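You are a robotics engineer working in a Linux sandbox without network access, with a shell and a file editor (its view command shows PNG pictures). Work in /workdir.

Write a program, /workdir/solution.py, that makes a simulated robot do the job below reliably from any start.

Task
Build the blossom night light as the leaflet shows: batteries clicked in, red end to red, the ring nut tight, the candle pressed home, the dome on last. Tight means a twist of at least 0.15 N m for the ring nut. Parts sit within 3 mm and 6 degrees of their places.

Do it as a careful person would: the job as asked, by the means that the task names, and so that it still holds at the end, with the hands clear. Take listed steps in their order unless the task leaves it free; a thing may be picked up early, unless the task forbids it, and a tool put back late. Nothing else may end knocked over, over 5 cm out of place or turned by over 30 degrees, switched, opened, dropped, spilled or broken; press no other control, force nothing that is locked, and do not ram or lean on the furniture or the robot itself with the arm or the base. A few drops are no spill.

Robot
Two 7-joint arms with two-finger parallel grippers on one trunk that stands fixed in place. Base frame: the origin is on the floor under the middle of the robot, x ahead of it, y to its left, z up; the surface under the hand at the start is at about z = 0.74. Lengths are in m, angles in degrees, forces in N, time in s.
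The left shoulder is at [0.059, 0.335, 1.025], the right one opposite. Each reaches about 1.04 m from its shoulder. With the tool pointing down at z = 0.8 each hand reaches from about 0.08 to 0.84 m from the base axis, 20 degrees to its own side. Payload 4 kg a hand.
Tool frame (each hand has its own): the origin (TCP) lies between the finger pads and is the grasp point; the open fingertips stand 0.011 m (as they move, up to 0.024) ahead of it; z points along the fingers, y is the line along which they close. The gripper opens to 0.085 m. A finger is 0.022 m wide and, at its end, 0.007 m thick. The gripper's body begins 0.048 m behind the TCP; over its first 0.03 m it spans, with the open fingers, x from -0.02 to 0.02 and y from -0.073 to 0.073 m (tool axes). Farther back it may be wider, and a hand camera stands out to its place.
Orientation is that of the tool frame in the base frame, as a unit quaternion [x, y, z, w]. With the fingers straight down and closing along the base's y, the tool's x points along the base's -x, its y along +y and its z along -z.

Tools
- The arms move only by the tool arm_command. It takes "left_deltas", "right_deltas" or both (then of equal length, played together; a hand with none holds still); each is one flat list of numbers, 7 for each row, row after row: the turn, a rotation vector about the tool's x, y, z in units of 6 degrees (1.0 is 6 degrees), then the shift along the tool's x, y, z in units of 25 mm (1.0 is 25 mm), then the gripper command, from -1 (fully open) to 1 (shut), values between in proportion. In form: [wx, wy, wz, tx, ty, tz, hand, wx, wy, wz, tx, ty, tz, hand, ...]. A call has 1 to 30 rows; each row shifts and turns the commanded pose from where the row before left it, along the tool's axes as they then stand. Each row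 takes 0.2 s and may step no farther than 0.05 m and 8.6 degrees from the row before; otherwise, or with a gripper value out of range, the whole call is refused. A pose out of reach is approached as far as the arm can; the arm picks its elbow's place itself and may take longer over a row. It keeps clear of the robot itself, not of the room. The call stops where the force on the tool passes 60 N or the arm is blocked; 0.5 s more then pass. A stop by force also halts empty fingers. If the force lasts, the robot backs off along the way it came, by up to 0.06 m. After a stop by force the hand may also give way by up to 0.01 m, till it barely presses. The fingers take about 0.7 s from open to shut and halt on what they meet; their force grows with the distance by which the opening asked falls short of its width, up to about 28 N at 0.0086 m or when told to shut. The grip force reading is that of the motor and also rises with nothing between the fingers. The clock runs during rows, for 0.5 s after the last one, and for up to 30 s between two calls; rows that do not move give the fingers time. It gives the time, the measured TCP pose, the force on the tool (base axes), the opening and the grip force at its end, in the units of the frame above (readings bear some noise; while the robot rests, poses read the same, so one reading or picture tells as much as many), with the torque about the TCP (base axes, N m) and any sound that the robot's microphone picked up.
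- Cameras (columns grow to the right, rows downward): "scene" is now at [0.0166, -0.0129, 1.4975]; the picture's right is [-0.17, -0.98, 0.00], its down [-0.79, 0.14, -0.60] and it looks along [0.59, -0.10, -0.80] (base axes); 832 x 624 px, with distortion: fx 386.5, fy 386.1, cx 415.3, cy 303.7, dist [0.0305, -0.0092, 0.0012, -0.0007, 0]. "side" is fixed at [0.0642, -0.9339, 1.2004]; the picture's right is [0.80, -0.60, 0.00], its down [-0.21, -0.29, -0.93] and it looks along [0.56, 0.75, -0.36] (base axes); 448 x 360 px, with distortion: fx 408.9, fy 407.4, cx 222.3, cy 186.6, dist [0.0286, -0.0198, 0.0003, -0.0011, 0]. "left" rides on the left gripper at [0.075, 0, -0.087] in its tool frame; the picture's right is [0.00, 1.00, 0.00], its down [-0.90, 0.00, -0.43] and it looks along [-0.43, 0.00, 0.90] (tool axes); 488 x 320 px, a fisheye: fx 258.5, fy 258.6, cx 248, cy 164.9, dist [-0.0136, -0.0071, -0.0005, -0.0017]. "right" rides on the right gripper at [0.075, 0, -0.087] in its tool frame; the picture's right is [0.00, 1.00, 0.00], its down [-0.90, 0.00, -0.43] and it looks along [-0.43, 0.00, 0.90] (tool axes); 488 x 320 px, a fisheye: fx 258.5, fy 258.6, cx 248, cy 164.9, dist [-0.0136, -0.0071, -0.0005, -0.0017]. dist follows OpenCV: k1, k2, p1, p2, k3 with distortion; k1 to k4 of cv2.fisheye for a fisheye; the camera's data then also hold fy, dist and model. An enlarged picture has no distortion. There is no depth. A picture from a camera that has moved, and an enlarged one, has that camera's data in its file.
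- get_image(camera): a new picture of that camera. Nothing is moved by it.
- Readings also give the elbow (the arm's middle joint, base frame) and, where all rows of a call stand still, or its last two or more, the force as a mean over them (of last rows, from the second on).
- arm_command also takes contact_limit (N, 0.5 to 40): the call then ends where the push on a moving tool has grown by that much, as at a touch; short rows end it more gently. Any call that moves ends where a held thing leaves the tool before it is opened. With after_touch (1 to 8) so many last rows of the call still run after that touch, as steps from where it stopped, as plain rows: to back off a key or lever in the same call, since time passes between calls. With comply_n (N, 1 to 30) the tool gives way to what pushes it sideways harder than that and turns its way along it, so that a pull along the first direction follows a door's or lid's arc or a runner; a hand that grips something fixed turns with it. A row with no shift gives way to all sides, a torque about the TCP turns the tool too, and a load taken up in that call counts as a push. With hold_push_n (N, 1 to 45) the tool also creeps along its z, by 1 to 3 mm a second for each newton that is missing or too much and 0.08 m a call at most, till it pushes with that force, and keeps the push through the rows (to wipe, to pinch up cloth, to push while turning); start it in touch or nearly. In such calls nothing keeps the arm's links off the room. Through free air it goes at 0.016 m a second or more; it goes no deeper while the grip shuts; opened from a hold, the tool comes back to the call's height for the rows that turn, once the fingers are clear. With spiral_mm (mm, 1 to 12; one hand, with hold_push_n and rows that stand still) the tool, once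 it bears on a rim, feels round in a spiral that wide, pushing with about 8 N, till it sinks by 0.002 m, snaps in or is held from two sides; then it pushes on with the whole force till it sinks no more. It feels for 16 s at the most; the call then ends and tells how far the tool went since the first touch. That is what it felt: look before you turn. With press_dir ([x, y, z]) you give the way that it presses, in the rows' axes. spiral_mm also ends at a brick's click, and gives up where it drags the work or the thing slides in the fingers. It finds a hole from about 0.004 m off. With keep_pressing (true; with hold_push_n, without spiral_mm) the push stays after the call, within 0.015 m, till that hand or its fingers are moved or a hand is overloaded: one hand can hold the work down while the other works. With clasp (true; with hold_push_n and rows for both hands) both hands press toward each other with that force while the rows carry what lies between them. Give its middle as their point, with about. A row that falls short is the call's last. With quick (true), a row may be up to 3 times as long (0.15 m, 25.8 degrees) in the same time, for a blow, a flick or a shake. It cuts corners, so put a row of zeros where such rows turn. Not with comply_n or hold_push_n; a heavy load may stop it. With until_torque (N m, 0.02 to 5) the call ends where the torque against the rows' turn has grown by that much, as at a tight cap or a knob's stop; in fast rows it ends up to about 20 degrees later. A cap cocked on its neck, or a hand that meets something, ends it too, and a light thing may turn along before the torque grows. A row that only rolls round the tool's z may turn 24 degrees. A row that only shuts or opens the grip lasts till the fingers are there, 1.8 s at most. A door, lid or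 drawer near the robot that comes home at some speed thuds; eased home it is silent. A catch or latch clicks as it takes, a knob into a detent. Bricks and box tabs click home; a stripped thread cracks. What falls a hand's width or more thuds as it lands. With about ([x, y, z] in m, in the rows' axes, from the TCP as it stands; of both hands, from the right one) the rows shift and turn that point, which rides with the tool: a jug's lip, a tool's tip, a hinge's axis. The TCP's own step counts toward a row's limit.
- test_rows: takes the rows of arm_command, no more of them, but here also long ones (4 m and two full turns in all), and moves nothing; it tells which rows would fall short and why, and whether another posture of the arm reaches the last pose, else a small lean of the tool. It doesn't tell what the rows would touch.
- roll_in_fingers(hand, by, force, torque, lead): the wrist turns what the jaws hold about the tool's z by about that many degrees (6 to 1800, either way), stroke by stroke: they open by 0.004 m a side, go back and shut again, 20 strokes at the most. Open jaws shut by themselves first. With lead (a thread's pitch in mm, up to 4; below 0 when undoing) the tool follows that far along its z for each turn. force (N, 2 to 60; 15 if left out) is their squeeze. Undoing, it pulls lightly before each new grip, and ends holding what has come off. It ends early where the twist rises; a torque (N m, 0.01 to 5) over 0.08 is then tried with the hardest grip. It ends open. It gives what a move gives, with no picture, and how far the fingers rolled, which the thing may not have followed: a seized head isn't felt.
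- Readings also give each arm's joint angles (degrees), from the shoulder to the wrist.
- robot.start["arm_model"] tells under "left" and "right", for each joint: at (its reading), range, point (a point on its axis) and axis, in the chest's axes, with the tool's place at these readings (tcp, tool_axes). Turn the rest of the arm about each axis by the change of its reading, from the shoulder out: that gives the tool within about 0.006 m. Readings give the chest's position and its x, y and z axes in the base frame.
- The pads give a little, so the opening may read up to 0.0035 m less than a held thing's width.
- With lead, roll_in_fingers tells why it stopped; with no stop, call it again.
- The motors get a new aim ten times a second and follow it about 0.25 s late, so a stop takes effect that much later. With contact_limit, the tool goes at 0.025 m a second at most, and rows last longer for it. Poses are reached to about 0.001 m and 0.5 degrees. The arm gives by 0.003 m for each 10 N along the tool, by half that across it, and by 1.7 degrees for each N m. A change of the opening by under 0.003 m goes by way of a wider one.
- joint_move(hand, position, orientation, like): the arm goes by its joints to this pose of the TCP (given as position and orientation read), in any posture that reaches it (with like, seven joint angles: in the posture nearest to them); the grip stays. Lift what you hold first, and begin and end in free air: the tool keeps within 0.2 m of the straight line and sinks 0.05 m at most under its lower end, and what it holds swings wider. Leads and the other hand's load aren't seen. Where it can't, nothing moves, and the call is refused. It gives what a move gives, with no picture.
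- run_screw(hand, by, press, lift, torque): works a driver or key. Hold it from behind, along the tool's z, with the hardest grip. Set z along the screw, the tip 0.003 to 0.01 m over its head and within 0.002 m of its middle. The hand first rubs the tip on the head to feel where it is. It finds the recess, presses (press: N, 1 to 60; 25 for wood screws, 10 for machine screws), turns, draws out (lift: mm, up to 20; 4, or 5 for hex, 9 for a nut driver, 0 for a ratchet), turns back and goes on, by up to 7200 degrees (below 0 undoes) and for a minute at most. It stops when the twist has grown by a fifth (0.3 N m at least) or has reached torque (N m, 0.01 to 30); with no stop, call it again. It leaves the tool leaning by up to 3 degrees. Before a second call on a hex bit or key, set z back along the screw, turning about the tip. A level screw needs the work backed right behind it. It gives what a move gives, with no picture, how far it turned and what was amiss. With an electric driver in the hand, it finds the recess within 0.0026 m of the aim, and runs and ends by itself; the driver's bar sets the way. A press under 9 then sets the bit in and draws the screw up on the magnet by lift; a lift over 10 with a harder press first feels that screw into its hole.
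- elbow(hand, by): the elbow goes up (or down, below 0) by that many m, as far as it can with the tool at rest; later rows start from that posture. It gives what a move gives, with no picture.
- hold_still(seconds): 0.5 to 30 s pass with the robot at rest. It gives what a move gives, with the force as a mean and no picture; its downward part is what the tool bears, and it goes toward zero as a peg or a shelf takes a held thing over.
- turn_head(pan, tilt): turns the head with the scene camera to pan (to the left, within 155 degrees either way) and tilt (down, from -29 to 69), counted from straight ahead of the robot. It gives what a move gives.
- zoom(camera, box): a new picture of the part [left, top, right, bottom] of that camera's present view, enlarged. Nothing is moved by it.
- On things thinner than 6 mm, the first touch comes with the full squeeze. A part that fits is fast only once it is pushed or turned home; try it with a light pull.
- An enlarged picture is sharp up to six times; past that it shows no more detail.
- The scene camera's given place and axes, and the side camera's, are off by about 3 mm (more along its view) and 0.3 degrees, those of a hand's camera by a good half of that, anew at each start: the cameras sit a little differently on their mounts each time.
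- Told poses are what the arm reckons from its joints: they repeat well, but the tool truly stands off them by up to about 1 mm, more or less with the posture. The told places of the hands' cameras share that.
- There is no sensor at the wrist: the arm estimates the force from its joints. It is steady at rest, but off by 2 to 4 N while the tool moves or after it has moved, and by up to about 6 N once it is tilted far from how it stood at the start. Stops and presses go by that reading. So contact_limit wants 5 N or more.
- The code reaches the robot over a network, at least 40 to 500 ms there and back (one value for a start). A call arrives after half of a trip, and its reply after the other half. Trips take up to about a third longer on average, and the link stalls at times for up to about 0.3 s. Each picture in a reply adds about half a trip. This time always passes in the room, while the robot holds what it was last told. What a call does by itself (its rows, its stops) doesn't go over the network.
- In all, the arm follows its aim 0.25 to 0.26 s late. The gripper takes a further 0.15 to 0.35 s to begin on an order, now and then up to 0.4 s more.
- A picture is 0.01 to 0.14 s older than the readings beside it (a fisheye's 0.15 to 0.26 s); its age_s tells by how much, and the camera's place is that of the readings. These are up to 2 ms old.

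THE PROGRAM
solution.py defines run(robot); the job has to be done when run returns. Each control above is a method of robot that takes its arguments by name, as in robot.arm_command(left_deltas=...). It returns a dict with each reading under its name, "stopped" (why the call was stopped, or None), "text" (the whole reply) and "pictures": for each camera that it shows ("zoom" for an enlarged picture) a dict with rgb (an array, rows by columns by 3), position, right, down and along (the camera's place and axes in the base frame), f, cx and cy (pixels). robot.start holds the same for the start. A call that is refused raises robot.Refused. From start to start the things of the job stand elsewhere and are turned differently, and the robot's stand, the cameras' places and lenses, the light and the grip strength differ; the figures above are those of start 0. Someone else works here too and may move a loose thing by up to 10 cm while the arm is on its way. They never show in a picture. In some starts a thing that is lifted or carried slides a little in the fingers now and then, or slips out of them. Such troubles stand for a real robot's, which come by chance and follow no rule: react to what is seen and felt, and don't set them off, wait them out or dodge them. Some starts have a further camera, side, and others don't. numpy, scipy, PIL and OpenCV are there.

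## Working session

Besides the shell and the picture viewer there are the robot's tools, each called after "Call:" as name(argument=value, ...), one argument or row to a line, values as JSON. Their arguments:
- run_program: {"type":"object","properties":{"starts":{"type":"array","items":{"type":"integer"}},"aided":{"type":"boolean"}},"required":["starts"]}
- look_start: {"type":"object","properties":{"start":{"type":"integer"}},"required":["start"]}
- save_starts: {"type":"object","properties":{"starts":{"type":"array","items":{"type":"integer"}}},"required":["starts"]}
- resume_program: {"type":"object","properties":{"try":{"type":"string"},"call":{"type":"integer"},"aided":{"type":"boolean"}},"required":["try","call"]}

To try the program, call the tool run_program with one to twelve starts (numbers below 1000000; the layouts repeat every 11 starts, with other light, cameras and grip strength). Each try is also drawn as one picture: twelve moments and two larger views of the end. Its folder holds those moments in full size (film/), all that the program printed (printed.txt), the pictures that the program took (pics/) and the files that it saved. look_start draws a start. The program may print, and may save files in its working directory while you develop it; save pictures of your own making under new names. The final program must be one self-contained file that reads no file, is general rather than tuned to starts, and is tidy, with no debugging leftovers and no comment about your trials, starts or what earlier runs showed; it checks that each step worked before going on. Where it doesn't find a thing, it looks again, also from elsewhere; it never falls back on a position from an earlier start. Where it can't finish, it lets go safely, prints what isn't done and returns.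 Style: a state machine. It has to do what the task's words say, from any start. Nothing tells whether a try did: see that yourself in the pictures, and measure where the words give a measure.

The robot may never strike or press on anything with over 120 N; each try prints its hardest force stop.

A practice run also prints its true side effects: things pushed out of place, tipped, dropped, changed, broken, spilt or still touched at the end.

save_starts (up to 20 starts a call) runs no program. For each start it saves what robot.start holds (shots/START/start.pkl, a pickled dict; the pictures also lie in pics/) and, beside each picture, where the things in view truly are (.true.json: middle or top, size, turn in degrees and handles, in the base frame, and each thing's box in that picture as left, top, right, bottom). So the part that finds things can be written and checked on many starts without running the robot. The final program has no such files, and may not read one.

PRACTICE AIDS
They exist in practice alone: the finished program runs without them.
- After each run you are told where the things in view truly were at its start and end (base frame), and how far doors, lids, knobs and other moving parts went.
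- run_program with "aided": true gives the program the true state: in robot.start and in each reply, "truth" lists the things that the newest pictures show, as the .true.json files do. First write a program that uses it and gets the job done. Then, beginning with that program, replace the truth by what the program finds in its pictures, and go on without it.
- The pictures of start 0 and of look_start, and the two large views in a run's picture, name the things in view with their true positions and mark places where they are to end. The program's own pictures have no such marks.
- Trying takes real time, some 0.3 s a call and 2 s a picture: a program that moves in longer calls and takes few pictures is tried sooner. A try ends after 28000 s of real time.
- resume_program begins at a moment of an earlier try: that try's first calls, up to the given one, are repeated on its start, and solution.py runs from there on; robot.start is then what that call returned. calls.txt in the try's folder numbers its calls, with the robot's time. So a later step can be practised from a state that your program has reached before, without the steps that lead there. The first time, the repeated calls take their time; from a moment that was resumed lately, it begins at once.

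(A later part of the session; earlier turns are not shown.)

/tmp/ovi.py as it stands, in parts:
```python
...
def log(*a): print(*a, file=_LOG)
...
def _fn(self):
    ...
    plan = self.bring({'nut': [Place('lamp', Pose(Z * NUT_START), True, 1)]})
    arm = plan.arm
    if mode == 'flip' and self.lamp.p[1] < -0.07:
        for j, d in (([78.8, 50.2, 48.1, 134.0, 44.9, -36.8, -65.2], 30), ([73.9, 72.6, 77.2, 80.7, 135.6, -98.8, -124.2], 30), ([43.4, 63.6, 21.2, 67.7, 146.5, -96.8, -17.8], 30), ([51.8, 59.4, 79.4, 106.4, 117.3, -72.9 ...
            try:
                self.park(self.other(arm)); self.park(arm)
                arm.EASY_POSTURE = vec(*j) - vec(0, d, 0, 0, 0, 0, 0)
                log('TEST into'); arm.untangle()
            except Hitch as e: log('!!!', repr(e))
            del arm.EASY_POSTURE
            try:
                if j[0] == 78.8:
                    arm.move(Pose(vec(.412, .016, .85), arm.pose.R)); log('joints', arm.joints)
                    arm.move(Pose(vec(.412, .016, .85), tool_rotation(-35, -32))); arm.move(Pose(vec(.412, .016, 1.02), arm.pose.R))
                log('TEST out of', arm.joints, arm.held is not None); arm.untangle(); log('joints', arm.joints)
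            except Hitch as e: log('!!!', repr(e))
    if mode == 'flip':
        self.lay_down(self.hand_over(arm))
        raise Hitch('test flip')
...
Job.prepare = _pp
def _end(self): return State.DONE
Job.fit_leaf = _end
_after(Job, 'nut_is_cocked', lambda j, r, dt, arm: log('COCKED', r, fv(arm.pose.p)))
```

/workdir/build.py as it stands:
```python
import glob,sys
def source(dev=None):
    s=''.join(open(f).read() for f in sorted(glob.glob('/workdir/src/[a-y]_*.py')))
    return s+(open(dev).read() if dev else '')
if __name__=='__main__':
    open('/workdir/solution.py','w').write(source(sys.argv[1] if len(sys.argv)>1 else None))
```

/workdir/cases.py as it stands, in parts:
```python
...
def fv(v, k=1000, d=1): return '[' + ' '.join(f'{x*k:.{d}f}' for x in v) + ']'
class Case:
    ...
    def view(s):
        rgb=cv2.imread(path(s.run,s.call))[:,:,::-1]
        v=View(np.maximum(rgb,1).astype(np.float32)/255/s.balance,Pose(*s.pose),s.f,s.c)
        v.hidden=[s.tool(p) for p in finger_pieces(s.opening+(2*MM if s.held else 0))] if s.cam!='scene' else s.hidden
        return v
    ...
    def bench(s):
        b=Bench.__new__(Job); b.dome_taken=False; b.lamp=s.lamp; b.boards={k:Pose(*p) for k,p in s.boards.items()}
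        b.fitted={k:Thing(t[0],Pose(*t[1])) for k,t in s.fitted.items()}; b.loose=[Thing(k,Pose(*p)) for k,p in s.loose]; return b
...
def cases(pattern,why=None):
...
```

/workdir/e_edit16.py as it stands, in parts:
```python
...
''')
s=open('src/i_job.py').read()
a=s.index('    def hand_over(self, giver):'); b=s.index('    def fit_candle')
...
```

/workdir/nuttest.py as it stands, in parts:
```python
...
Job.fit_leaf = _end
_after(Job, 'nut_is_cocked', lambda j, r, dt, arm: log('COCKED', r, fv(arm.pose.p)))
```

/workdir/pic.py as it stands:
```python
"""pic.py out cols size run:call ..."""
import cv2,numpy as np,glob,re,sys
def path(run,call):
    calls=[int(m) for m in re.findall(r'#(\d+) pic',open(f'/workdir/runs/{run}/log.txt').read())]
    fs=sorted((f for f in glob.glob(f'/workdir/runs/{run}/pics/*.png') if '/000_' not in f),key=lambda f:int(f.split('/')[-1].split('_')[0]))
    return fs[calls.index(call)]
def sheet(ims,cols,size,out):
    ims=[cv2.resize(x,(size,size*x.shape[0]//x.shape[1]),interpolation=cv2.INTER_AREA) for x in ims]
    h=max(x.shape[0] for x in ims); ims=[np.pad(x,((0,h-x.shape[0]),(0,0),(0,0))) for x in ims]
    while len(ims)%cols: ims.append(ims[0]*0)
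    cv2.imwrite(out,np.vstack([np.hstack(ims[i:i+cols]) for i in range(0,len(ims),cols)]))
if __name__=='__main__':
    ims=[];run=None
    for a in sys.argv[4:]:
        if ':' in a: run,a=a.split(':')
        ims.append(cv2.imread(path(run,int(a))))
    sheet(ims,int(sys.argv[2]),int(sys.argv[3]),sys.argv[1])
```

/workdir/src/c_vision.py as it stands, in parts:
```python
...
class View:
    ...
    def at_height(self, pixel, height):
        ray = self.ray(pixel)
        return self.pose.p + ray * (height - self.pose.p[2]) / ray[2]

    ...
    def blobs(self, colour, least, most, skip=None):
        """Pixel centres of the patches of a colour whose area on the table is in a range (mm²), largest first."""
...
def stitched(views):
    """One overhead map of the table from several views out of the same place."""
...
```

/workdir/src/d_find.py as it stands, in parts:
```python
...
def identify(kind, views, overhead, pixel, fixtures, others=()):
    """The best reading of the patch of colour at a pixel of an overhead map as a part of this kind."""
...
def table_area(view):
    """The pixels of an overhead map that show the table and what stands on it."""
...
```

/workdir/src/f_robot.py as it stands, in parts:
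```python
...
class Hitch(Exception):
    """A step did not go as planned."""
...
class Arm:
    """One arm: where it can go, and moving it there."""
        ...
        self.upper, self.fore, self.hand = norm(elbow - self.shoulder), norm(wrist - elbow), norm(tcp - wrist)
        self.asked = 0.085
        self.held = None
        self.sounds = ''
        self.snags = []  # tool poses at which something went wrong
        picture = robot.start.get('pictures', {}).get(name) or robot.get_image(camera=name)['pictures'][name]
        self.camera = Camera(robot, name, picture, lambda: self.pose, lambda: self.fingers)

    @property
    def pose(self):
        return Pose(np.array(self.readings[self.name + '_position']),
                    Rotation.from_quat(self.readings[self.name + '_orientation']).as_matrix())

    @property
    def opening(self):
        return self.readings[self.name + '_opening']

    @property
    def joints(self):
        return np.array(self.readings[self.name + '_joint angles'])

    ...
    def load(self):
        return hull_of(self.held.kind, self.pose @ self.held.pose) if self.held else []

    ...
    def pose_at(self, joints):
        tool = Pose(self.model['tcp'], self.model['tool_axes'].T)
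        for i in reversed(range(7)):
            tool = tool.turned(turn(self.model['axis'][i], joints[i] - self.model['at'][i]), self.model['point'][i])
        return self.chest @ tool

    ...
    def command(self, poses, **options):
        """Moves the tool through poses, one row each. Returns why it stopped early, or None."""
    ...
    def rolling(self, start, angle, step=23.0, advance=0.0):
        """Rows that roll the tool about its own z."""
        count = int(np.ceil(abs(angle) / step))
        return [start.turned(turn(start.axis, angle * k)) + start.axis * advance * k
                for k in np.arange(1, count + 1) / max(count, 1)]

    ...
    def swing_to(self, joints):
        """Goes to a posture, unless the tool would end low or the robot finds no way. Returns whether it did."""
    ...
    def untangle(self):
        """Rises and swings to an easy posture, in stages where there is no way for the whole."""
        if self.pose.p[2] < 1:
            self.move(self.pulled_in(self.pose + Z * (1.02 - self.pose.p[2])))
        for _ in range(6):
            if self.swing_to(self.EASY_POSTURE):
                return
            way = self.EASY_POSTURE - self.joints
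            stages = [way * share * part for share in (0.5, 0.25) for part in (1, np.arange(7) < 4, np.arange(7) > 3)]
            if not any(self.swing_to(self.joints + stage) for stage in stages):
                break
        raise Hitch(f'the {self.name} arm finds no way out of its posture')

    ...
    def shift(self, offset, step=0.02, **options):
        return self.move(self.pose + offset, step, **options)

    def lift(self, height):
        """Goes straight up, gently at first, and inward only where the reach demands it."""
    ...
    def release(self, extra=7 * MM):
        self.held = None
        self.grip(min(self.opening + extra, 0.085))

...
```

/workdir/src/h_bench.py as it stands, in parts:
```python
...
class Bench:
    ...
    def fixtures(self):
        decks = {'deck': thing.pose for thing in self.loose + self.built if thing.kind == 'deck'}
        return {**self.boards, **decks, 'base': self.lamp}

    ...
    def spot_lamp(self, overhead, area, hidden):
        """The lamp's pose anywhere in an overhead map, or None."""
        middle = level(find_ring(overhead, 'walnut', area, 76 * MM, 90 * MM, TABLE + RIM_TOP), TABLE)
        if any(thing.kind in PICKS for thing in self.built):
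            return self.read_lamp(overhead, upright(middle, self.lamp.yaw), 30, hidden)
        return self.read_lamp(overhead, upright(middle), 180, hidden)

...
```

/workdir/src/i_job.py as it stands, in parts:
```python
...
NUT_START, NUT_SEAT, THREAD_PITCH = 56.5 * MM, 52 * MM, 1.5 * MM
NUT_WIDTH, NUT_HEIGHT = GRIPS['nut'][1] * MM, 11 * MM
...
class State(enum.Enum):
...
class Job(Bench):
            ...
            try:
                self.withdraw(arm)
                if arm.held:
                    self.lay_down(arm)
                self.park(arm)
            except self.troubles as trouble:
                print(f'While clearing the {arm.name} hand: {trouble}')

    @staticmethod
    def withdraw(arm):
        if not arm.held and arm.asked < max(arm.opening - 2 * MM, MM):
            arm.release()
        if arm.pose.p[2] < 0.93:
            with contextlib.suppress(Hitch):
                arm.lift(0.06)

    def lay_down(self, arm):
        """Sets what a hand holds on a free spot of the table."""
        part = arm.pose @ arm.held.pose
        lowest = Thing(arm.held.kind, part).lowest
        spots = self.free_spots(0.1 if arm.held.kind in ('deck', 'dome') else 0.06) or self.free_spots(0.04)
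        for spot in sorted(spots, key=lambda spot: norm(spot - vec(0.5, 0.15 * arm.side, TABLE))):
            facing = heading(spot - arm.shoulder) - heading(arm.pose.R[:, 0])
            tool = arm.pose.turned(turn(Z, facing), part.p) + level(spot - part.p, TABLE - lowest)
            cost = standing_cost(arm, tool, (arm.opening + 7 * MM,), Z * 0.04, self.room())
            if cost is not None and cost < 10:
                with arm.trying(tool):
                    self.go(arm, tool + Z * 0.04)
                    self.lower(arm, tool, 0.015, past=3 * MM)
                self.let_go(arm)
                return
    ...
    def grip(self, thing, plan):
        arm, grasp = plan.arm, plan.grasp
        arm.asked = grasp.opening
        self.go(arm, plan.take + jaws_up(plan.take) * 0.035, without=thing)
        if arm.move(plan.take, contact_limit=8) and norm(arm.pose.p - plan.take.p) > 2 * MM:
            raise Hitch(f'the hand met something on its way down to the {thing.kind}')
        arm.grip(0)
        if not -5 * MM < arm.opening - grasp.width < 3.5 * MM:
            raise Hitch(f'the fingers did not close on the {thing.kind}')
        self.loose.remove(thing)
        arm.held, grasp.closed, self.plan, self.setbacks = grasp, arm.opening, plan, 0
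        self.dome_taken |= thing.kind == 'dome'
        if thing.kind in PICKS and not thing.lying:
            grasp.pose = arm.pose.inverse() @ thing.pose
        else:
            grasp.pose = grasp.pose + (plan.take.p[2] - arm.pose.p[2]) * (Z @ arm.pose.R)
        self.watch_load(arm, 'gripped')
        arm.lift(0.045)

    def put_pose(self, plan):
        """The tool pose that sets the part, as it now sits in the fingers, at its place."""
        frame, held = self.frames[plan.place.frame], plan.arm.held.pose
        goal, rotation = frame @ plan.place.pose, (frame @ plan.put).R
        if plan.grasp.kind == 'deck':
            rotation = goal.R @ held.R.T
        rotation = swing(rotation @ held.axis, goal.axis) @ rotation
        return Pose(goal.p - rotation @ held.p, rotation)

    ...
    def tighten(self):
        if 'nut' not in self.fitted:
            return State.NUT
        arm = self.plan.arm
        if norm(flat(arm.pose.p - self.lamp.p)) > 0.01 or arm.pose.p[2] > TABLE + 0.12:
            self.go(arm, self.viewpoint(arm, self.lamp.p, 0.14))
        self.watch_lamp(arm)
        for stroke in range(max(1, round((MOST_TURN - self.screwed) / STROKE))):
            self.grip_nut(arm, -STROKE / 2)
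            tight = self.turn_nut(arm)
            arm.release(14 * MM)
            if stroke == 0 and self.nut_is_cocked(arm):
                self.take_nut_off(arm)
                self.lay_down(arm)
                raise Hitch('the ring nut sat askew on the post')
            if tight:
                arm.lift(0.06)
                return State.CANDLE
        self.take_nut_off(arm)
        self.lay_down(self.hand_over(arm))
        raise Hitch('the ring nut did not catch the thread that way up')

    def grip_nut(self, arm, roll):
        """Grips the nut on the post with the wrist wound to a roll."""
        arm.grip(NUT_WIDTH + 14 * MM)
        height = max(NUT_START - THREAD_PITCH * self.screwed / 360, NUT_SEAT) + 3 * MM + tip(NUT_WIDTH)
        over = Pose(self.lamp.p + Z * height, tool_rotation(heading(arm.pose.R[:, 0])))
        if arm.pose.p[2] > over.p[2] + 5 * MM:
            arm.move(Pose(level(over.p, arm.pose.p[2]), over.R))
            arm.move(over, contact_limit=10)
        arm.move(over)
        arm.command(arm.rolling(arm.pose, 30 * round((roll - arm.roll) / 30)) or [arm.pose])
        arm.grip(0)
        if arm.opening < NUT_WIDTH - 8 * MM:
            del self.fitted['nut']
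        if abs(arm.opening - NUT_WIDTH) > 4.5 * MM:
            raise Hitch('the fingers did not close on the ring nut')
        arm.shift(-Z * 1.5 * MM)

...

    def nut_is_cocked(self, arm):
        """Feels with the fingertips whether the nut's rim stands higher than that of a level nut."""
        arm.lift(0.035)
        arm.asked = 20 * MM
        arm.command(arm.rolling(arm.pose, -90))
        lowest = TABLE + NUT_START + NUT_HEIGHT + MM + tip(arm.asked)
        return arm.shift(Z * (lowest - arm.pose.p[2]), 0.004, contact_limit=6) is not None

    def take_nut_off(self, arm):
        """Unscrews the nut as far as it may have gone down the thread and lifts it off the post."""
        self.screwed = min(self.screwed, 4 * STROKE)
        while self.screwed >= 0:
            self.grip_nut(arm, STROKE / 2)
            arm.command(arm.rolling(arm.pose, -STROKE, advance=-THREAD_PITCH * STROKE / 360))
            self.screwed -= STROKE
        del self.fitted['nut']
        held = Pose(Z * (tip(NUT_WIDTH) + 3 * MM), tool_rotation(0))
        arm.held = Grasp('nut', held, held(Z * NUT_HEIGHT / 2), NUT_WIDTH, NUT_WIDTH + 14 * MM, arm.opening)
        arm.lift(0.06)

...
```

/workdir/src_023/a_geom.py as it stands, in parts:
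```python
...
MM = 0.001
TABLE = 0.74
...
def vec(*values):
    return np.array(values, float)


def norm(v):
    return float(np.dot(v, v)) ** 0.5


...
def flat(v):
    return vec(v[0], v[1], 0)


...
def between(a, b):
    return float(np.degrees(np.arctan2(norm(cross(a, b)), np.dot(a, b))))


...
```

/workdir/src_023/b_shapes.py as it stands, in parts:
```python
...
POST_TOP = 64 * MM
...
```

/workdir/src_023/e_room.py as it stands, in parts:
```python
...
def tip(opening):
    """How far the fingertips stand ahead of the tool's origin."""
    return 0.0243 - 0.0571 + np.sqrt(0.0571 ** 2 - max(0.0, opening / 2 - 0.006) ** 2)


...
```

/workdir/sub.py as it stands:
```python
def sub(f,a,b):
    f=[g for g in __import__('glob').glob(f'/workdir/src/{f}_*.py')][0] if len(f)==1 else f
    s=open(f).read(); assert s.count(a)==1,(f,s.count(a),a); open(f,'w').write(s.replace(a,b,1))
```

```bash
cd /workdir; sed -n 226,257p runs/025_start61/log.txt | sed 's/posi.*like/like/; s/\(\.[0-9]\)[0-9]*/\1/g' | cut -c1-170; python3 - <<'EOF'
import glob,re
for f in sorted(glob.glob('/workdir/runs/02[0-3]_*/log.txt')):
    s=open(f).read()
    out=[]
    for sec in s.split('=== ')[1:]:
        if sec.startswith('fit_nut'):
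            m=re.findall(r'#\d+ \d+s \w+ \[\S+ \S+ (\S+)\] \S+ \S+ op(\S+) .*?(cont6|spir3|hold10 \n)',sec)
            if len(m)>1: out.append('NUT '+' '.join(f'{a}/{b}' for a,b,c in m))
        if sec.startswith('tighten'):
            ops=re.findall(r's [lr]14 .*? op(\S+)',sec)[:2]
            if any(abs(float(o)-32)>.3 for o in ops): out.append('T '+' '.join(ops))
    if out: print(f[14:25],*out)
EOF
```

```text
  #105 206s l3 [429.7 670.0 1030.7] f40 l0 op32.0 F[1 -1 1] j7 -37,27,6/-12  
TEST into
  #106 211s l0 [669.1 507.2 992.6] f-56 l43 op32.0 F[1 -1 1] j7 18,31,49/11 handleft like[20.4, 31.2, 36.7, 96.8, 17.5, 22.6, 51.7] orie[0.8, -0.4, 0.1, -0.3] 
  #107 215s l0 [606.1 4.6 1028.2] f-164 l64 op32.0 F[3 -2 2] j7 77,34,100/22 handleft like[78.2, 35.3, 64.7, 119.8, 39.1, -33.7, 97.4] orie[0.0, 0.8, -0.2, 0.4] 
TEST out of [ 77.4  34.5  63.2 120.1  37.6 -33.3  99.6] True
  #108 220s l0 [670.7 508.6 999.4] f-56 l43 op32.0 F[0 -1 0] j7 19,30,51/12 handleft like[19.7, 30.7, 36.1, 95.5, 16.8, 24.3, 52.8] orie[0.8, -0.4, 0.1, -0.3] 
  #109 224s l0 [427.3 676.2 1047.3] f41 l0 op32.0 F[0 -0 0] j7 -38,27,6/-11 handleft like[-38.0, 27.0, 9.0, 71.0, -4.0, 82.0, 6.0] orie[0.9, 0.3, 0.0, -0.0] 
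joints [-37.6  27.1   9.8  70.8  -4.3  82.3   6.2]
  #110 225s l3 [429.7 670.0 1030.1] f40 l0 op32.0 F[-1 -1 1] j7 -37,27,6/-11  
TEST into
  #111 226s l0 [464.9 642.0 1038.4] f35 l2 op32.0 F[1 -2 0] j7 -34,27,6/-11 handleft like[-34.0, 27.1, 7.2, 72.4, -4.5, 79.1, 6.5] orie[0.9, 0.2, 0.0, 0.0] 
  #112 227s l0 [481.1 626.6 1043.5] f32 l3 op32.0 F[1 -0 1] j7 -32,27,7/-10 handleft like[-32.4, 27.0, 6.3, 71.7, -4.6, 79.2, 6.5] orie[0.9, 0.2, 0.0, 0.0] 
  #113 228s l0 [490.1 618.0 1046.2] f31 l3 op32.0 F[1 -0 0] j7 -32,27,7/-9 handleft like[-31.7, 27.0, 5.8, 71.3, -4.9, 79.3, 6.7] orie[0.9, 0.2, 0.0, 0.0] 
  #114 229s l0 [494.1 612.0 1046.8] f30 l3 op32.0 F[1 -1 1] j7 -31,27,7/-9 handleft like[-31.3, 27.0, 5.5, 71.1, -5.1, 79.4, 6.9] orie[0.9, 0.2, 0.0, 0.0] 
  #115 230s l0 [495.5 609.4 1047.1] f30 l3 op32.0 F[0 -1 0] j7 -31,27,7/-9 handleft like[-31.0, 27.0, 5.3, 71.0, -5.0, 79.6, 6.9] orie[0.9, 0.2, 0.0, 0.0] 
  #116 231s l0 [495.9 607.8 1047.3] f29 l3 op32.0 F[1 -1 1] j7 -31,27,7/-9 handleft like[-30.9, 27.0, 5.3, 70.9, -4.9, 79.7, 7.0] orie[0.9, 0.2, 0.0, 0.0] 
!!! Hitch('the left arm finds no way out of its posture')
TEST out of [-30.8  27.    5.5  70.9  -4.9  79.7   7.2] True
  #117 233s l0 [428.2 675.2 1047.4] f40 l0 op32.0 F[1 -1 1] j7 -37,27,6/-11 handleft like[-38.0, 27.0, 9.0, 71.0, -4.0, 82.0, 6.0] orie[0.9, 0.3, 0.0, -0.0] 
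joints [-37.4  27.1   9.9  70.9  -4.6  82.2   6.5]
  #118 234s l3 [428.6 670.5 1029.6] f40 l0 op32.0 F[1 -1 0] j7 -37,27,7/-12  
TEST into
  #119 236s l0 [414.6 672.9 1030.3] f53 l2 op32.0 F[2 0 1] j7 -37,27,-6/-24 handleft like[-37.0, 27.1, 9.7, 74.1, -2.2, 80.4, -6.7] orie[0.8, 0.4, -0.0, -0.0] 
  #120 237s l0 [406.5 675.3 1030.9] f59 l4 op32.0 F[1 0 0] j7 -35,27,-12/-31 handleft like[-36.6, 27.1, 10.5, 74.0, -1.4, 81.2, -13.0] orie[0.8, 0.4, -0.0, -0.0] 
  #121 238s l0 [400.5 677.6 1031.4] f63 l5 op32.0 F[1 -1 -1] j7 -35,27,-16/-35 handleft like[-35.4, 27.1, 12.5, 74.2, -1.1, 81.6, -16.1] orie[0.8, 0.5, -0.0, -0.0] 
  #122 240s l0 [395.4 680.3 1031.3] f65 l6 op32.0 F[1 -1 -0] j7 -34,27,-17/-37 handleft like[-34.9, 27.1, 13.6, 74.3, -0.9, 81.7, -17.8] orie[0.8, 0.5, -0.0, -0.0] 
  #123 240s l0 [392.6 682.1 1031.2] f66 l6 op32.0 F[1 0 0] j7 -34,27,-18/-38 handleft like[-34.5, 27.2, 14.3, 74.4, -0.6, 81.8, -18.6] orie[0.8, 0.5, -0.0, -0.0] 
  #124 241s l0 [390.5 682.0 1031.6] f67 l7 op32.0 F[1 -0 0] j7 -34,27,-19/-39 handleft like[-34.2, 27.0, 14.7, 74.7, -0.3, 81.7, -19.1] orie[0.8, 0.5, -0.0, -0.0] 
!!! Hitch('the left arm finds no way out of its posture')
TEST out of [-34.   27.2  15.   74.4  -0.5  82.1 -19.1] True
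  #125 243s l0 [427.9 676.0 1047.9] f41 l0 op32.0 F[1 -0 1] j7 -39,27,6/-11 handleft like[-38.0, 27.0, 9.0, 71.0, -4.0, 82.0, 6.0] orie[0.9, 0.3, 0.0, -0.0] 
joints [-38.7  27.    7.8  70.9  -3.4  82.    5.5]
020_start34 NUT 831.3/31.9 823.0/31.9
020_start35 NUT 829.6/31.5 824.0/31.2
020_start36 NUT 766.3/31.6 822.6/31.6
021_start34 NUT 830.4/31.5 825.2/31.2 T 32.5 30.8
021_start35 NUT 830.2/31.5 821.5/31.2 T 30.8 30.8
021_start36 NUT 766.2/31.6 829.3/31.6 822.4/31.3 T 30.8 30.8
021_start38 NUT 831.8/31.3 821.0/30.8 T 30.8
021_start39 T 31.5 45.5
021_start41 NUT 766.8/31.3 830.7/30.8 822.8/30.8 T 30.8 30.8
021_start42 T 31.7 45.5
021_start43 T 30.8 30.8
022_start44 NUT 767.5/30.8 831.2/30.8 830.3/30.8 822.4/30.8 T 30.8 30.8
022_start45 NUT 830.3/32.1 828.9/32.1 822.0/32.1
022_start46 T 30.8 30.8
022_start47 NUT 766.9/31.5 823.4/31.2 T 30.7 30.7
022_start48 NUT 831.8/31.7 830.6/31.7 822.7/30.7 T 30.7 30.7
022_start49 NUT 831.2/31.2 823.7/31.2 T 31.2 30.8
022_start51 NUT 830.1/31.6 827.0/31.6 820.7/31.1 T 30.8 30.8
022_start52 NUT 767.0/31.5 830.3/31.5 830.2/31.5 821.5/31.2 T 31.2 30.9
022_start53 NUT 830.3/31.9 822.2/31.5 T 31.5 31.5
022_start54 NUT 830.1/31.2 822.2/31.2 T 30.8 30.8
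023_start55 NUT 829.8/33.1 827.4/32.4 T 32.0 46.4 T 47.5 46.8
023_start56 NUT 830.7/31.9 829.8/31.9 824.1/31.9 T 31.5 31.2
023_start57 NUT 830.3/31.6 822.5/31.6 T 30.8 30.8
023_start58 NUT 830.1/32.0 830.0/32.0 817.3/32.0 T 0.0 T 30.7 45.1 T 45.1 45.1 T 45.1 45.1 T 45.1 45.1 T 45.1 45.1 T 45.1 45.1
023_start59 NUT 831.4/31.6 831.2/31.6 822.7/31.2 T 31.2 30.8
023_start60 NUT 831.2/31.3 831.1/31.3 822.8/31.3 T 30.7 45.2
```

```bash
cd /workdir; python3 - <<'EOF'
from cases import *
class R: pass
st=pickle.load(open(glob.glob('shots/*/start.pkl')[0],'rb'))
rb=R(); rb.start=st
a=Arm(rb,'left',dict(st))
for j0,tgt in ((a.EASY_POSTURE,[-31, 27, 5, 71, 175, -82, -170]),(a.EASY_POSTURE,[103, -38, -100, 71, 0, 82, -20]),(a.EASY_POSTURE,[73.9, 42.6, 77.2, 80.7, 135.6, -98.8, -124.2]),(a.EASY_POSTURE,[78.2, 35.3, 64.7, 119.8, 39.1, -33.7, 97.4])):
    way=vec(*tgt)-j0
    for share in (1,.5,.25):
        for part in (1, np.arange(7) < 4, np.arange(7) > 3):
            p=a.pose_at(j0+way*share*part); print(share,fv(p.p,1000,0),round(between(p.axis,-Z)),end=' | ')
        print()
    print()
EOF
```

```text
1 [486 599 1047] 3 | 1 [484 603 1047] 2 | 1 [431 673 1047] 1 | 
0.5 [684 845 1314] 82 | 0.5 [457 640 1047] 1 | 0.5 [637 897 1315] 82 | 
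0.25 [495 908 1181] 56 | 0.25 [443 658 1047] 0 | 0.25 [468 927 1182] 56 | 

1 [-296 641 1165] 41 | 1 [-289 656 1153] 38 | 1 [412 690 1048] 4 | 
0.5 [113 -80 1299] 31 | 0.5 [102 -82 1299] 31 | 0.5 [420 683 1047] 2 | 
0.25 [512 199 1192] 18 | 0.25 [511 193 1193] 18 | 0.25 [424 679 1047] 1 | 

1 [408 36 1013] 11 | 1 [499 238 1072] 38 | 1 [516 482 1131] 43 | 
0.5 [867 468 1239] 79 | 0.5 [518 470 1010] 20 | 0.5 [667 867 1331] 85 | 
0.25 [630 778 1141] 55 | 0.25 [486 577 1016] 10 | 0.25 [504 911 1173] 54 | 

1 [606 4 1028] 63 | 1 [211 292 950] 46 | 1 [699 791 1446] 107 | 
0.5 [672 512 1000] 43 | 0.5 [389 402 949] 27 | 0.5 [574 898 1202] 60 | 
0.25 [550 641 999] 23 | 0.25 [439 524 983] 14 | 0.25 [497 816 1091] 31 | 
```

```bash
cd /workdir; cat > e_edit17.py <<'EOF'
from sub import sub
sub('f','''        for _ in range(6):
            if self.swing_to(self.EASY_POSTURE):
                return
            way = self.EASY_POSTURE - self.joints
            stages = [way * share * part for share in (0.5, 0.25) for part in (1, np.arange(7) < 4, np.arange(7) > 3)]
            if not any(self.swing_to(self.joints + stage) for stage in stages):
                break
''','''        whole, arm, wrist = np.ones(7), np.arange(7) < 4, np.arange(7) >= 4
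        for _ in range(8):
            if self.swing_to(self.EASY_POSTURE):
                return
            way = self.EASY_POSTURE - self.joints
            stages = [way * part * share for part in (whole, arm, wrist) for share in (1, 0.5, 0.25)]
            if not any(self.swing_to(self.joints + stage) for stage in stages[1:] if norm(stage) > 10):
                break
''')
sub('i','''            if stroke == 0 and self.nut_is_cocked(arm):''','''            if (stroke == 0 or tight) and self.nut_stands_proud(arm):''')
s=open('src/i_job.py').read()
a=s.index('    def nut_is_cocked(self, arm):'); b=s.index('    def take_nut_off')
s=s[:a]+'''    def nut_stands_proud(self, arm):
        """Feels with shut fingers whether the nut stands higher than it would if it ran level on the thread."""
        arm.lift(0.035)
        arm.grip(0)
        top = max(self.nut_height + NUT_HEIGHT, POST_TOP)
        return arm.shift(Z * (TABLE + top + 2 * MM + tip(0) - arm.pose.p[2]), 0.004, contact_limit=6) is not None

'''+s[b:]
open('src/i_job.py','w').write(s)
sub('i','''        height = max(NUT_START - THREAD_PITCH * self.screwed / 360, NUT_SEAT) + 3 * MM + tip(NUT_WIDTH)
''','''        height = self.nut_height + 3 * MM + tip(NUT_WIDTH)
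''')
sub('i','''    def grip_nut(self, arm, roll):''','''    @property
    def nut_height(self):
        return max(NUT_START - THREAD_PITCH * self.screwed / 360, NUT_SEAT)

    def grip_nut(self, arm, roll):''')
sub('i','''        arm.grip(0)
        if not -5 * MM < arm.opening - grasp.width < 3.5 * MM:''','''        arm.grip(0)
        if thing.kind == 'nut':
            self.correct_nut_grip(arm)
        if not -5 * MM < arm.opening - grasp.width < 3.5 * MM:''')
sub('i','''    def put_pose(self, plan):''','''    @staticmethod
    def correct_nut_grip(arm):
        """Moves the fingers from the nut's corners, on which it would pivot, to its flats. A nut that stands on its
        edge is pushed over."""
        if arm.opening > NUT_WIDTH + 0.8 * MM:
            arm.release(10 * MM)
            arm.command(arm.rolling(arm.pose, -np.copysign(20, arm.roll)))
            arm.grip(0)
        elif 5 * MM < arm.opening < NUT_HEIGHT + 3 * MM:
            arm.release()
            arm.lift(0.02)
            arm.shift(arm.pose.R[:, 1] * 0.03, contact_limit=8)
            raise Hitch('the ring nut stood on its edge')

    def put_pose(self, plan):''')
EOF
python3 e_edit17.py; sed -i "s/nut_is_cocked/nut_stands_proud/" nuttest.py; grep -n 'POST_TOP *[,=]' src/b_shapes.py; sed -n 377,392p runs/025_start64/log.txt | cut -c1-200;  sed -n 501,516p runs/025_start64/log.txt | cut -c1-200; grep 'BAD' /tmp/sur_new.txt | cut -c1-200
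```

```text
6:POST_TOP = 64 * MM
=== fit_nut at 272s call 178
plan nut [740 -138 780] t0 right c2.0 w32 take f0 l0 -> lamp  f0 l0 0s
  #179 284s r19 [739.3 -137.8 866.7] f70 l0 op85.3 F[-2 -2 3] j7 9,74,45/50  
  #180 pic right
  #181 287s r6 [740.2 -139.0 867.4] f0 l0 op85.3 F[-2 -0 0] j7 14,70,-18/-20  
  #182 pic right
    fit nut 0.45
    fit nut 0.54
    fit nut 0.74
    fit nut 0.76
measure 0s nut [681.2 -129.7 785.5] y0.0 t0.0 h0 ERR [-24.8 2.3 -34.5] true y-141 t90
plan nut [681 -130 780] t0 right c23.7 w32 take f0 l0 -> lamp  f0 l0 0s
  #183 289s r5 [681.1 -129.3 840.4] f0 l0 op45.2 F[-3 0 0] j7 13,58,-23/-28  
  #184 291s r2 [681.1 -129.8 806.8] f-0 l0 op45.2 F[-0 -1 0] j7 13,60,-24/-29 cont8 
  #185 293s r1 [680.4 -130.6 807.3] f-0 l0 op0.0 F[-1 1 -1] j7 13,60,-24/-29  stopped in row 1 (right hand): the held thing left the tool; the commanded pose is now the measured one
!!! Hitch('the fingers did not close on the nut')
=== fit_nut at 361s call 227
plan nut [749 -138 780] t0 right c2.4 w32 take f30 l0 -> lamp  f30 l0 0s
  #228 372s r18 [739.3 -140.3 864.4] f-40 l0 op85.3 F[-2 -2 1] j7 17,69,-54/-60  
  #229 pic right
  #230 375s r6 [739.7 -141.3 866.3] f30 l0 op85.3 F[0 0 2] j7 10,71,8/10  
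  #231 pic right
    fit nut 0.45
    fit nut 0.49
    fit nut 0.65
    fit nut 0.69
measure 0s nut [693.3 -139.3 785.5] y0.0 t0.0 h0 ERR [-19.7 -6.3 -34.5] true y-138 t85
plan nut [693 -139 780] t0 right c23.9 w32 take f30 l0 -> lamp  f30 l0 0s
  #232 377s r3 [693.0 -138.7 841.2] f30 l0 op45.2 F[-1 1 1] j7 5,63,-1/3  
  #233 379s r2 [693.8 -139.5 805.4] f30 l0 op45.2 F[1 -0 1] j7 5,65,-2/3 cont8 
  #234 381s r1 [693.5 -140.9 807.2] f30 l0 op10.4 F[-4 -3 4] j7 5,65,-2/3  
!!! Hitch('the fingers did not close on the nut')
23s55#25 fitted 0 7s 14 ['rack', 'rest', 'leaflet'] deck e5 y-0.1 | BAD leaf e16 s0.69 | base e7 y-0.2 
23s55#174 fitted 3 6s 11 ['rack', 'rest', 'leaflet'] BAD nut e28 s0.73 | base e2 y-179.5 
23s60#478 fitted 9 4s 5 ['rack', 'rest', 'leaflet'] BAD yellow~ e38 s0.54 | base e2 y3.3 
```

```bash
cd /workdir; python3 - <<'EOF'
from sub import sub
sub('d','''    if kind == 'candle' and 'base' in fixtures:
        in_post = fixtures['base'] + Z * (POST_TOP - 3 * MM)
        if norm(view.at_height(pixel, in_post.p[2] + mark.height) - in_post(Z * mark.height)) < 20 * MM:
            yield in_post
''','''    if kind in ('candle', 'nut') and 'base' in fixtures:
        at_post = fixtures['base'] + Z * (POST_TOP - (3 if kind == 'candle' else 6) * MM)
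        if norm(view.at_height(pixel, at_post.p[2] + mark.height) - at_post(Z * mark.height)) < 20 * MM:
            yield at_post
''')
EOF
cat > t_post.py <<'EOF'
from cases import *
cs=[c for c in cases(sys.argv[1]) if 'overview' in c.why or '_ovw' in c.why]
for i in range(0,len(cs)-5,6):
    g=cs[i:i+6]; b=g[0].bench()
    if not b.lamp or 'deck' not in b.fitted or 'candle' in b.fitted: continue
    b.fitted.pop('nut',None)
    o=stitched([c.view for c in g]); t=[x for c in g for x in c.truth if x['name']=='ring nut']
    b.lamp=b.spot_lamp(o,table_area(o),()) or b.lamp
    out=[]
    for px in o.blobs('brass',150,6000):
        if norm(flat(o.at_height(px,.8)-b.lamp.p))<.03:
            r=identify('nut',[o],o,px,b.fixtures); out.append('%.2f %s'%(r.score,fv(r.middle-flat(b.lamp.p),1000,0)))
    print(g[0].tag,out,t and (fv(np.array(t[0]['centre'])-flat(b.lamp.p),1000,0),t[0]['tilt']))
EOF
OMP_NUM_THREADS=1 python3 t_post.py '02[1-5]_*' | head -50
```

```text
21s33#117 ['0.25 [0 -0 804]'] ('[-254 208 745]', 0)
21s33#232 ['0.74 [12 -4 786]'] ('[-1 1 797]', 0)
21s38#100 ['0.50 [11 -2 786]'] ('[-1 -1 801]', 0)
21s38#122 ['0.79 [12 -1 786]'] ('[0 -0 801]', 0)
21s38#134 ['0.79 [12 -1 786]'] ('[0 -0 801]', 0)
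21s38#146 ['0.79 [12 -1 786]'] ('[0 -0 801]', 0)
21s38#154 ['0.79 [12 -1 786]'] ('[0 -0 801]', 0)
21s38#162 ['0.79 [12 -1 786]'] ('[0 -0 801]', 0)
21s39#143 ['0.23 [15 -2 786]'] ('[-94 255 751]', 20)
21s39#258 ['0.75 [13 -2 786]'] ('[-0 -1 797]', 0)
21s39#272 ['0.75 [12 -2 786]'] ('[-0 -1 797]', 0)
21s39#285 ['0.75 [12 -2 786]'] ('[-0 -1 797]', 0)
21s39#298 ['0.75 [12 -2 786]'] ('[-0 -1 797]', 0)
21s39#311 ['0.76 [13 -2 786]'] ('[-0 -1 797]', 0)
21s39#324 ['0.75 [13 -2 786]'] ('[-0 -1 797]', 0)
21s41#159 ['0.24 [15 -3 786]'] ('[190 269 745]', 0)
21s41#293 ['0.60 [10 -2 786]'] ('[-0 -0 797]', 0)
21s41#306 ['0.60 [10 -2 786]'] ('[-0 -0 797]', 0)
21s41#320 ['0.59 [10 -2 786]'] ('[-0 -0 797]', 0)
21s41#332 ['0.58 [10 -2 786]'] ('[-0 -0 797]', 0)
21s41#345 ['0.59 [10 -2 786]'] ('[-0 -0 797]', 0)
21s41#358 ['0.60 [10 -2 786]'] ('[-0 -0 797]', 0)
21s42#190 ['0.75 [16 -5 786]'] ('[0 1 802]', 0)
21s42#311 ['0.51 [11 -3 786]'] ('[0 1 797]', 0)
21s42#341 ['0.73 [14 -4 786]'] ('[1 1 797]', 0)
23s55#174 ['0.73 [17 -4 786]'] ('[-3 1 805]', 24)
23s55#237 ['0.70 [20 -6 786]'] ('[-0 0 806]', 37)
23s55#427 ['0.63 [18 -8 786]'] ('[-2 -3 805]', 33)
23s55#447 ['0.63 [18 -8 786]'] ('[-2 -3 805]', 33)
23s55#469 ['0.63 [17 -8 786]'] ('[-2 -3 805]', 33)
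23s55#485 ['0.63 [18 -8 786]'] ('[-2 -3 805]', 33)
23s55#497 ['0.63 [18 -8 786]'] ('[-2 -3 805]', 33)
23s58#174 ['0.25 [15 -5 786]'] ('[25 40 785]', 180)
23s58#217 ['0.73 [12 -4 786]'] ('[-1 0 798]', 180)
23s58#492 ['0.76 [14 -3 786]'] ('[0 2 798]', 180)
23s58#774 ['0.75 [14 -4 786]'] ('[-1 1 798]', 180)
23s58#1058 ['0.75 [14 -4 786]'] ('[-0 0 798]', 180)
23s58#1341 ['0.77 [14 -4 786]'] ('[0 1 798]', 180)
23s58#1624 ['0.75 [13 -4 786]'] ('[-1 -0 798]', 180)
24s61#99 ['0.24 [14 -3 786]'] ('[-189 764 1009]', 0)
24s62#70 ['0.60 [-1 -2 804]'] ('[-3 -1 805]', 26)
24s62#76 ['0.60 [-1 -2 804]'] ('[-3 -1 805]', 26)
24s67#81 ['0.23 [14 -1 786]'] ('[-130 -94 745]', 180)
25s61#147 ['0.24 [15 -3 786]'] []
25s61#197 ['0.67 [20 -3 786]'] ('[0 -3 806]', 140)
25s61#281 ['0.68 [18 1 786]'] ('[-1 2 806]', 147)
25s62#79 ['0.25 [13 -5 786]'] ('[39 24 785]', 180)
25s62#395 ['0.26 [14 -5 786]'] ('[-167 414 745]', 0)
25s64#94 ['0.68 [2 -5 804]'] ('[-1 -6 806]', 38)
25s64#148 ['0.76 [-13 -11 786]'] ('[-26 -10 796]', 90)
```

```bash
cd /workdir; python3 - <<'EOF'
from sub import sub
f='/workdir/nuttest.py'
sub(f,'''            except Hitch as e: log('!!!', repr(e))
    if mode == 'flip':''','''            except Hitch as e: log('!!!', repr(e))
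        return State.DONE
    if mode == 'flip':''')
sub(f,"def _end(self): return State.DONE\n","def _end(self): return State.DONE\nJob.fit_candle = _end\n")
EOF
cat ov.py nuttest.py > /tmp/ovi.py; python3 build.py /tmp/ovi.py
```

```text
(no output)
```

Call:
run_program(
  starts=[61,63,64,66],
  aided=true,
)

```text
start 61: the program crashed; ended at 233 s after 155 calls; force stops 0; side effects: light nut is still touched; picture: runs/026_start61/film.png
truly, at the start (base frame, m): lamp base middle [0.617, -0.096, 0.772], turned -91.0 degrees; deck middle [0.537, -0.389, 0.751], turned -72.0 degrees; leaf pick middle [0.638, 0.211, 0.762], turned -135.0 degrees; blossom pick middle [0.767, 0.294, 0.766], turned 146.0 degrees; leaf pick middle [0.481, -0.057, 0.762], turned 13.0 degrees; blossom pick middle [0.751, -0.018, 0.766], turned -31.0 degrees; leaf pick middle [0.777, 0.162, 0.762], turned -85.0 degrees; blossom pick middle [0.843, 0.17, 0.766], turned 39.0 degrees; leaf pick middle [0.695, -0.231, 0.762], turned -49.0 degrees; blossom pick middle [0.423, 0.117, 0.766], turned 147.0 degrees; dome middle [0.737, -0.364, 0.817], turned -87.0 degrees; battery middle [0.54, 0.036, 0.753], turned 64.0 degrees; battery middle [0.584, 0.327, 0.747], turned 105.0 degrees; ring nut middle [0.475, 0.297, 0.745], turned 153.0 degrees; electric candle middle [0.559, 0.225, 0.791], turned 90.0 degrees; cell rest middle [0.559, 0.135, 0.75], turned -90.0 degrees
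truly, at the end (base frame, m): lamp base middle [0.614, -0.095, 0.772], turned -91.0 degrees; deck middle [0.615, -0.094, 0.781], turned -89.0 degrees; leaf pick middle [0.638, 0.211, 0.762], turned -135.0 degrees; blossom pick middle [0.767, 0.294, 0.766], turned 146.0 degrees; leaf pick middle [0.481, -0.057, 0.762], turned 13.0 degrees; blossom pick middle [0.751, -0.018, 0.766], turned -31.0 degrees; leaf pick middle [0.777, 0.162, 0.762], turned -85.0 degrees; blossom pick middle [0.843, 0.17, 0.766], turned 39.0 degrees; leaf pick middle [0.695, -0.231, 0.762], turned -49.0 degrees; blossom pick middle [0.423, 0.117, 0.766], turned 147.0 degrees; dome middle [0.737, -0.364, 0.817], turned -87.0 degrees; battery middle [0.54, 0.036, 0.753], turned 64.0 degrees; battery middle [0.584, 0.327, 0.747], turned 105.0 degrees; ring nut middle [0.744, 0.758, 1.308], turned -79.0 degrees; electric candle middle [0.559, 0.225, 0.791], turned 90.0 degrees; teal t-shirt middle [0.743, -0.621, 0.772], its own corners (two of the hem, then the upper outer ends) [[0.664, -0.625, 0.741], [0.736, -0.617, 0.741], [0.792, -0.719, 0.741], [0.688, -0.544, 0.741]], the middle of its top edge [0.827, -0.643, 0.745], 20% lying open
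While setting the deck on the base: the fingers did not close on the deck
Traceback (most recent call last):
  File "solution.py", line 2543, in run
    j.run()
    ~~~~~^^
  File "solution.py", line 1828, in run
    state, troubled = steps[state](), False
                      ~~~~~~~~~~~~^^
  File "solution.py", line 2564, in _fn
    del arm.EASY_POSTURE
        ^^^^^^^^^^^^^^^^
AttributeError: 'Arm' object has no attribute 'EASY_POSTURE'

start 63: the program crashed; ended at 306 s after 169 calls; force stops 0; side effects: light nut is still touched; picture: runs/026_start63/film.png
truly, at the start (base frame, m): lamp base middle [0.625, -0.1, 0.772], turned -90.0 degrees; deck middle [0.507, -0.336, 0.751], turned -159.0 degrees; leaf pick middle [0.664, 0.359, 0.762], turned 38.0 degrees; blossom pick middle [0.753, 0.244, 0.766], turned -20.0 degrees; leaf pick middle [0.451, -0.093, 0.762], turned 19.0 degrees; blossom pick middle [0.761, -0.037, 0.766], turned 28.0 degrees; leaf pick middle [0.716, -0.23, 0.762], turned -89.0 degrees; blossom pick middle [0.665, 0.051, 0.774], turned -87.0 degrees; leaf pick middle [0.559, 0.322, 0.762], turned -58.0 degrees; blossom pick middle [0.424, 0.191, 0.766], turned -105.0 degrees; dome middle [0.736, -0.376, 0.817], turned -90.0 degrees; battery middle [0.476, 0.299, 0.747], turned 130.0 degrees; battery middle [0.489, 0.086, 0.747], turned -50.0 degrees; ring nut middle [0.816, 0.171, 0.745], turned 171.0 degrees; electric candle middle [0.567, 0.221, 0.791], turned 89.0 degrees; cell rest middle [0.566, 0.131, 0.75], turned -91.0 degrees
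truly, at the end (base frame, m): lamp base middle [0.625, -0.1, 0.772], turned -90.0 degrees; deck middle [0.625, -0.099, 0.781], turned -89.0 degrees; leaf pick middle [0.664, 0.359, 0.762], turned 38.0 degrees; blossom pick middle [0.753, 0.244, 0.766], turned -20.0 degrees; leaf pick middle [0.451, -0.093, 0.762], turned 19.0 degrees; blossom pick middle [0.761, -0.037, 0.766], turned 28.0 degrees; leaf pick middle [0.716, -0.23, 0.762], turned -89.0 degrees; blossom pick middle [0.665, 0.051, 0.774], turned -87.0 degrees; leaf pick middle [0.559, 0.322, 0.762], turned -58.0 degrees; blossom pick middle [0.424, 0.191, 0.766], turned -105.0 degrees; dome middle [0.736, -0.376, 0.817], turned -90.0 degrees; battery middle [0.476, 0.299, 0.747], turned 130.0 degrees; battery middle [0.489, 0.086, 0.747], turned -50.0 degrees; ring nut middle [0.743, -0.76, 1.31], turned 63.0 degrees; electric candle middle [0.567, 0.221, 0.791], turned 89.0 degrees
Traceback (most recent call last):
  File "solution.py", line 2543, in run
    j.run()
    ~~~~~^^
  File "solution.py", line 1828, in run
    state, troubled = steps[state](), False
                      ~~~~~~~~~~~~^^
  File "solution.py", line 2564, in _fn
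    del arm.EASY_POSTURE
        ^^^^^^^^^^^^^^^^
AttributeError: 'Arm' object has no attribute 'EASY_POSTURE'

start 64: the program ran to its end; ended at 329 s after 224 calls; force stops 0; side effects: none; picture: runs/026_start64/film.png
truly, at the start (base frame, m): lamp base middle [0.695, -0.136, 0.772], turned -3.0 degrees; deck middle [0.45, -0.207, 0.751], turned 81.0 degrees; leaf pick middle [0.828, 0.128, 0.762], turned -76.0 degrees; blossom pick middle [0.923, 0.203, 0.766], turned 140.0 degrees; leaf pick middle [0.693, 0.289, 0.762], turned -115.0 degrees; blossom pick middle [0.594, 0.331, 0.766], turned 103.0 degrees; leaf pick middle [0.433, 0.192, 0.762], turned 150.0 degrees; blossom pick middle [0.44, 0.087, 0.766], turned 96.0 degrees; leaf pick middle [0.785, 0.192, 0.762], turned 116.0 degrees; blossom pick middle [0.461, -0.062, 0.766], turned -83.0 degrees; dome middle [0.65, -0.461, 0.817], turned 0.0 degrees; battery middle [0.578, 0.09, 0.753], turned -163.0 degrees; battery middle [0.607, 0.252, 0.747], turned -116.0 degrees; ring nut middle [0.556, -0.079, 0.745], turned -162.0 degrees; electric candle middle [0.584, 0.184, 0.791], turned 84.0 degrees; cell rest middle [0.575, 0.094, 0.75], turned -96.0 degrees
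truly, at the end (base frame, m): lamp base middle [0.697, -0.131, 0.772], turned 66.0 degrees; deck middle [0.697, -0.131, 0.781], turned 66.0 degrees; leaf pick middle [0.828, 0.128, 0.762], turned -76.0 degrees; blossom pick middle [0.923, 0.203, 0.766], turned 140.0 degrees; leaf pick middle [0.693, 0.289, 0.762], turned -115.0 degrees; blossom pick middle [0.594, 0.331, 0.766], turned 103.0 degrees; leaf pick middle [0.433, 0.192, 0.762], turned 150.0 degrees; blossom pick middle [0.44, 0.087, 0.766], turned 96.0 degrees; leaf pick middle [0.785, 0.192, 0.762], turned 116.0 degrees; blossom pick middle [0.461, -0.062, 0.766], turned -83.0 degrees; dome middle [0.65, -0.461, 0.817], turned 0.0 degrees; battery middle [0.578, 0.09, 0.753], turned -163.0 degrees; battery middle [0.607, 0.252, 0.747], turned -116.0 degrees; ring nut middle [0.697, -0.131, 0.797], turned -103.0 degrees; electric candle middle [0.584, 0.184, 0.791], turned 84.0 degrees; teal t-shirt middle [0.743, -0.671, 0.772], its own corners (two of the hem, then the upper outer ends) [[0.664, -0.675, 0.741], [0.736, -0.667, 0.741], [0.792, -0.769, 0.741], [0.688, -0.594, 0.741]], the middle of its top edge [0.827, -0.693, 0.745], 20% lying open
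While tightening the ring nut: the ring nut sat askew on the post
The night light is built.
robot time 329 calls 224 pics 75

start 66: the program ran to its end; ended at 824 s after 548 calls; force stops 0; side effects: none; picture: runs/026_start66/film.png
truly, at the start (base frame, m): lamp base middle [0.643, -0.197, 0.772], turned -91.0 degrees; deck middle [0.467, -0.4, 0.751], turned 83.0 degrees; leaf pick middle [0.363, 0.161, 0.762], turned -103.0 degrees; blossom pick middle [0.628, 0.257, 0.766], turned 108.0 degrees; leaf pick middle [0.776, 0.053, 0.762], turned -121.0 degrees; blossom pick middle [0.717, 0.017, 0.751], turned -122.0 degrees; leaf pick middle [0.466, -0.228, 0.762], turned 78.0 degrees; blossom pick middle [0.476, -0.149, 0.766], turned -148.0 degrees; leaf pick middle [0.664, 0.086, 0.77], turned -91.0 degrees; blossom pick middle [0.48, 0.257, 0.766], turned 114.0 degrees; dome middle [0.655, -0.491, 0.817], turned -95.0 degrees; battery middle [0.45, -0.065, 0.747], turned -19.0 degrees; battery middle [0.388, 0.077, 0.747], turned -126.0 degrees; ring nut middle [0.729, 0.112, 0.745], turned 120.0 degrees; electric candle middle [0.517, 0.121, 0.791], turned 89.0 degrees; cell rest middle [0.516, 0.031, 0.75], turned -91.0 degrees
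truly, at the end (base frame, m): lamp base middle [0.63, -0.227, 0.772], turned -106.0 degrees; deck middle [0.629, -0.227, 0.781], turned -108.0 degrees; leaf pick middle [0.363, 0.161, 0.762], turned -103.0 degrees; blossom pick middle [0.628, 0.257, 0.766], turned 108.0 degrees; leaf pick middle [0.776, 0.053, 0.762], turned -121.0 degrees; blossom pick middle [0.717, 0.017, 0.751], turned -122.0 degrees; leaf pick middle [0.466, -0.228, 0.762], turned 78.0 degrees; blossom pick middle [0.476, -0.149, 0.766], turned -148.0 degrees; leaf pick middle [0.664, 0.086, 0.77], turned -91.0 degrees; blossom pick middle [0.48, 0.257, 0.766], turned 114.0 degrees; dome middle [0.655, -0.491, 0.817], turned -95.0 degrees; battery middle [0.45, -0.065, 0.747], turned -19.0 degrees; battery middle [0.388, 0.077, 0.747], turned -126.0 degrees; ring nut middle [0.63, -0.227, 0.797], turned 77.0 degrees; electric candle middle [0.517, 0.121, 0.791], turned 89.0 degrees; teal t-shirt middle [0.693, -0.72, 0.772], its own corners (two of the hem, then the upper outer ends) [[0.614, -0.725, 0.741], [0.686, -0.716, 0.741], [0.743, -0.819, 0.741], [0.639, -0.644, 0.741]], the middle of its top edge [0.777, -0.743, 0.745], 20% lying open
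While tightening the ring nut: the fingers did not close on the ring nut
While setting the ring nut on the post: the fingers did not close on the nut
While tightening the ring nut: the ring nut did not catch the thread that way up
The night light is built.
robot time 824 calls 548 pics 192
```

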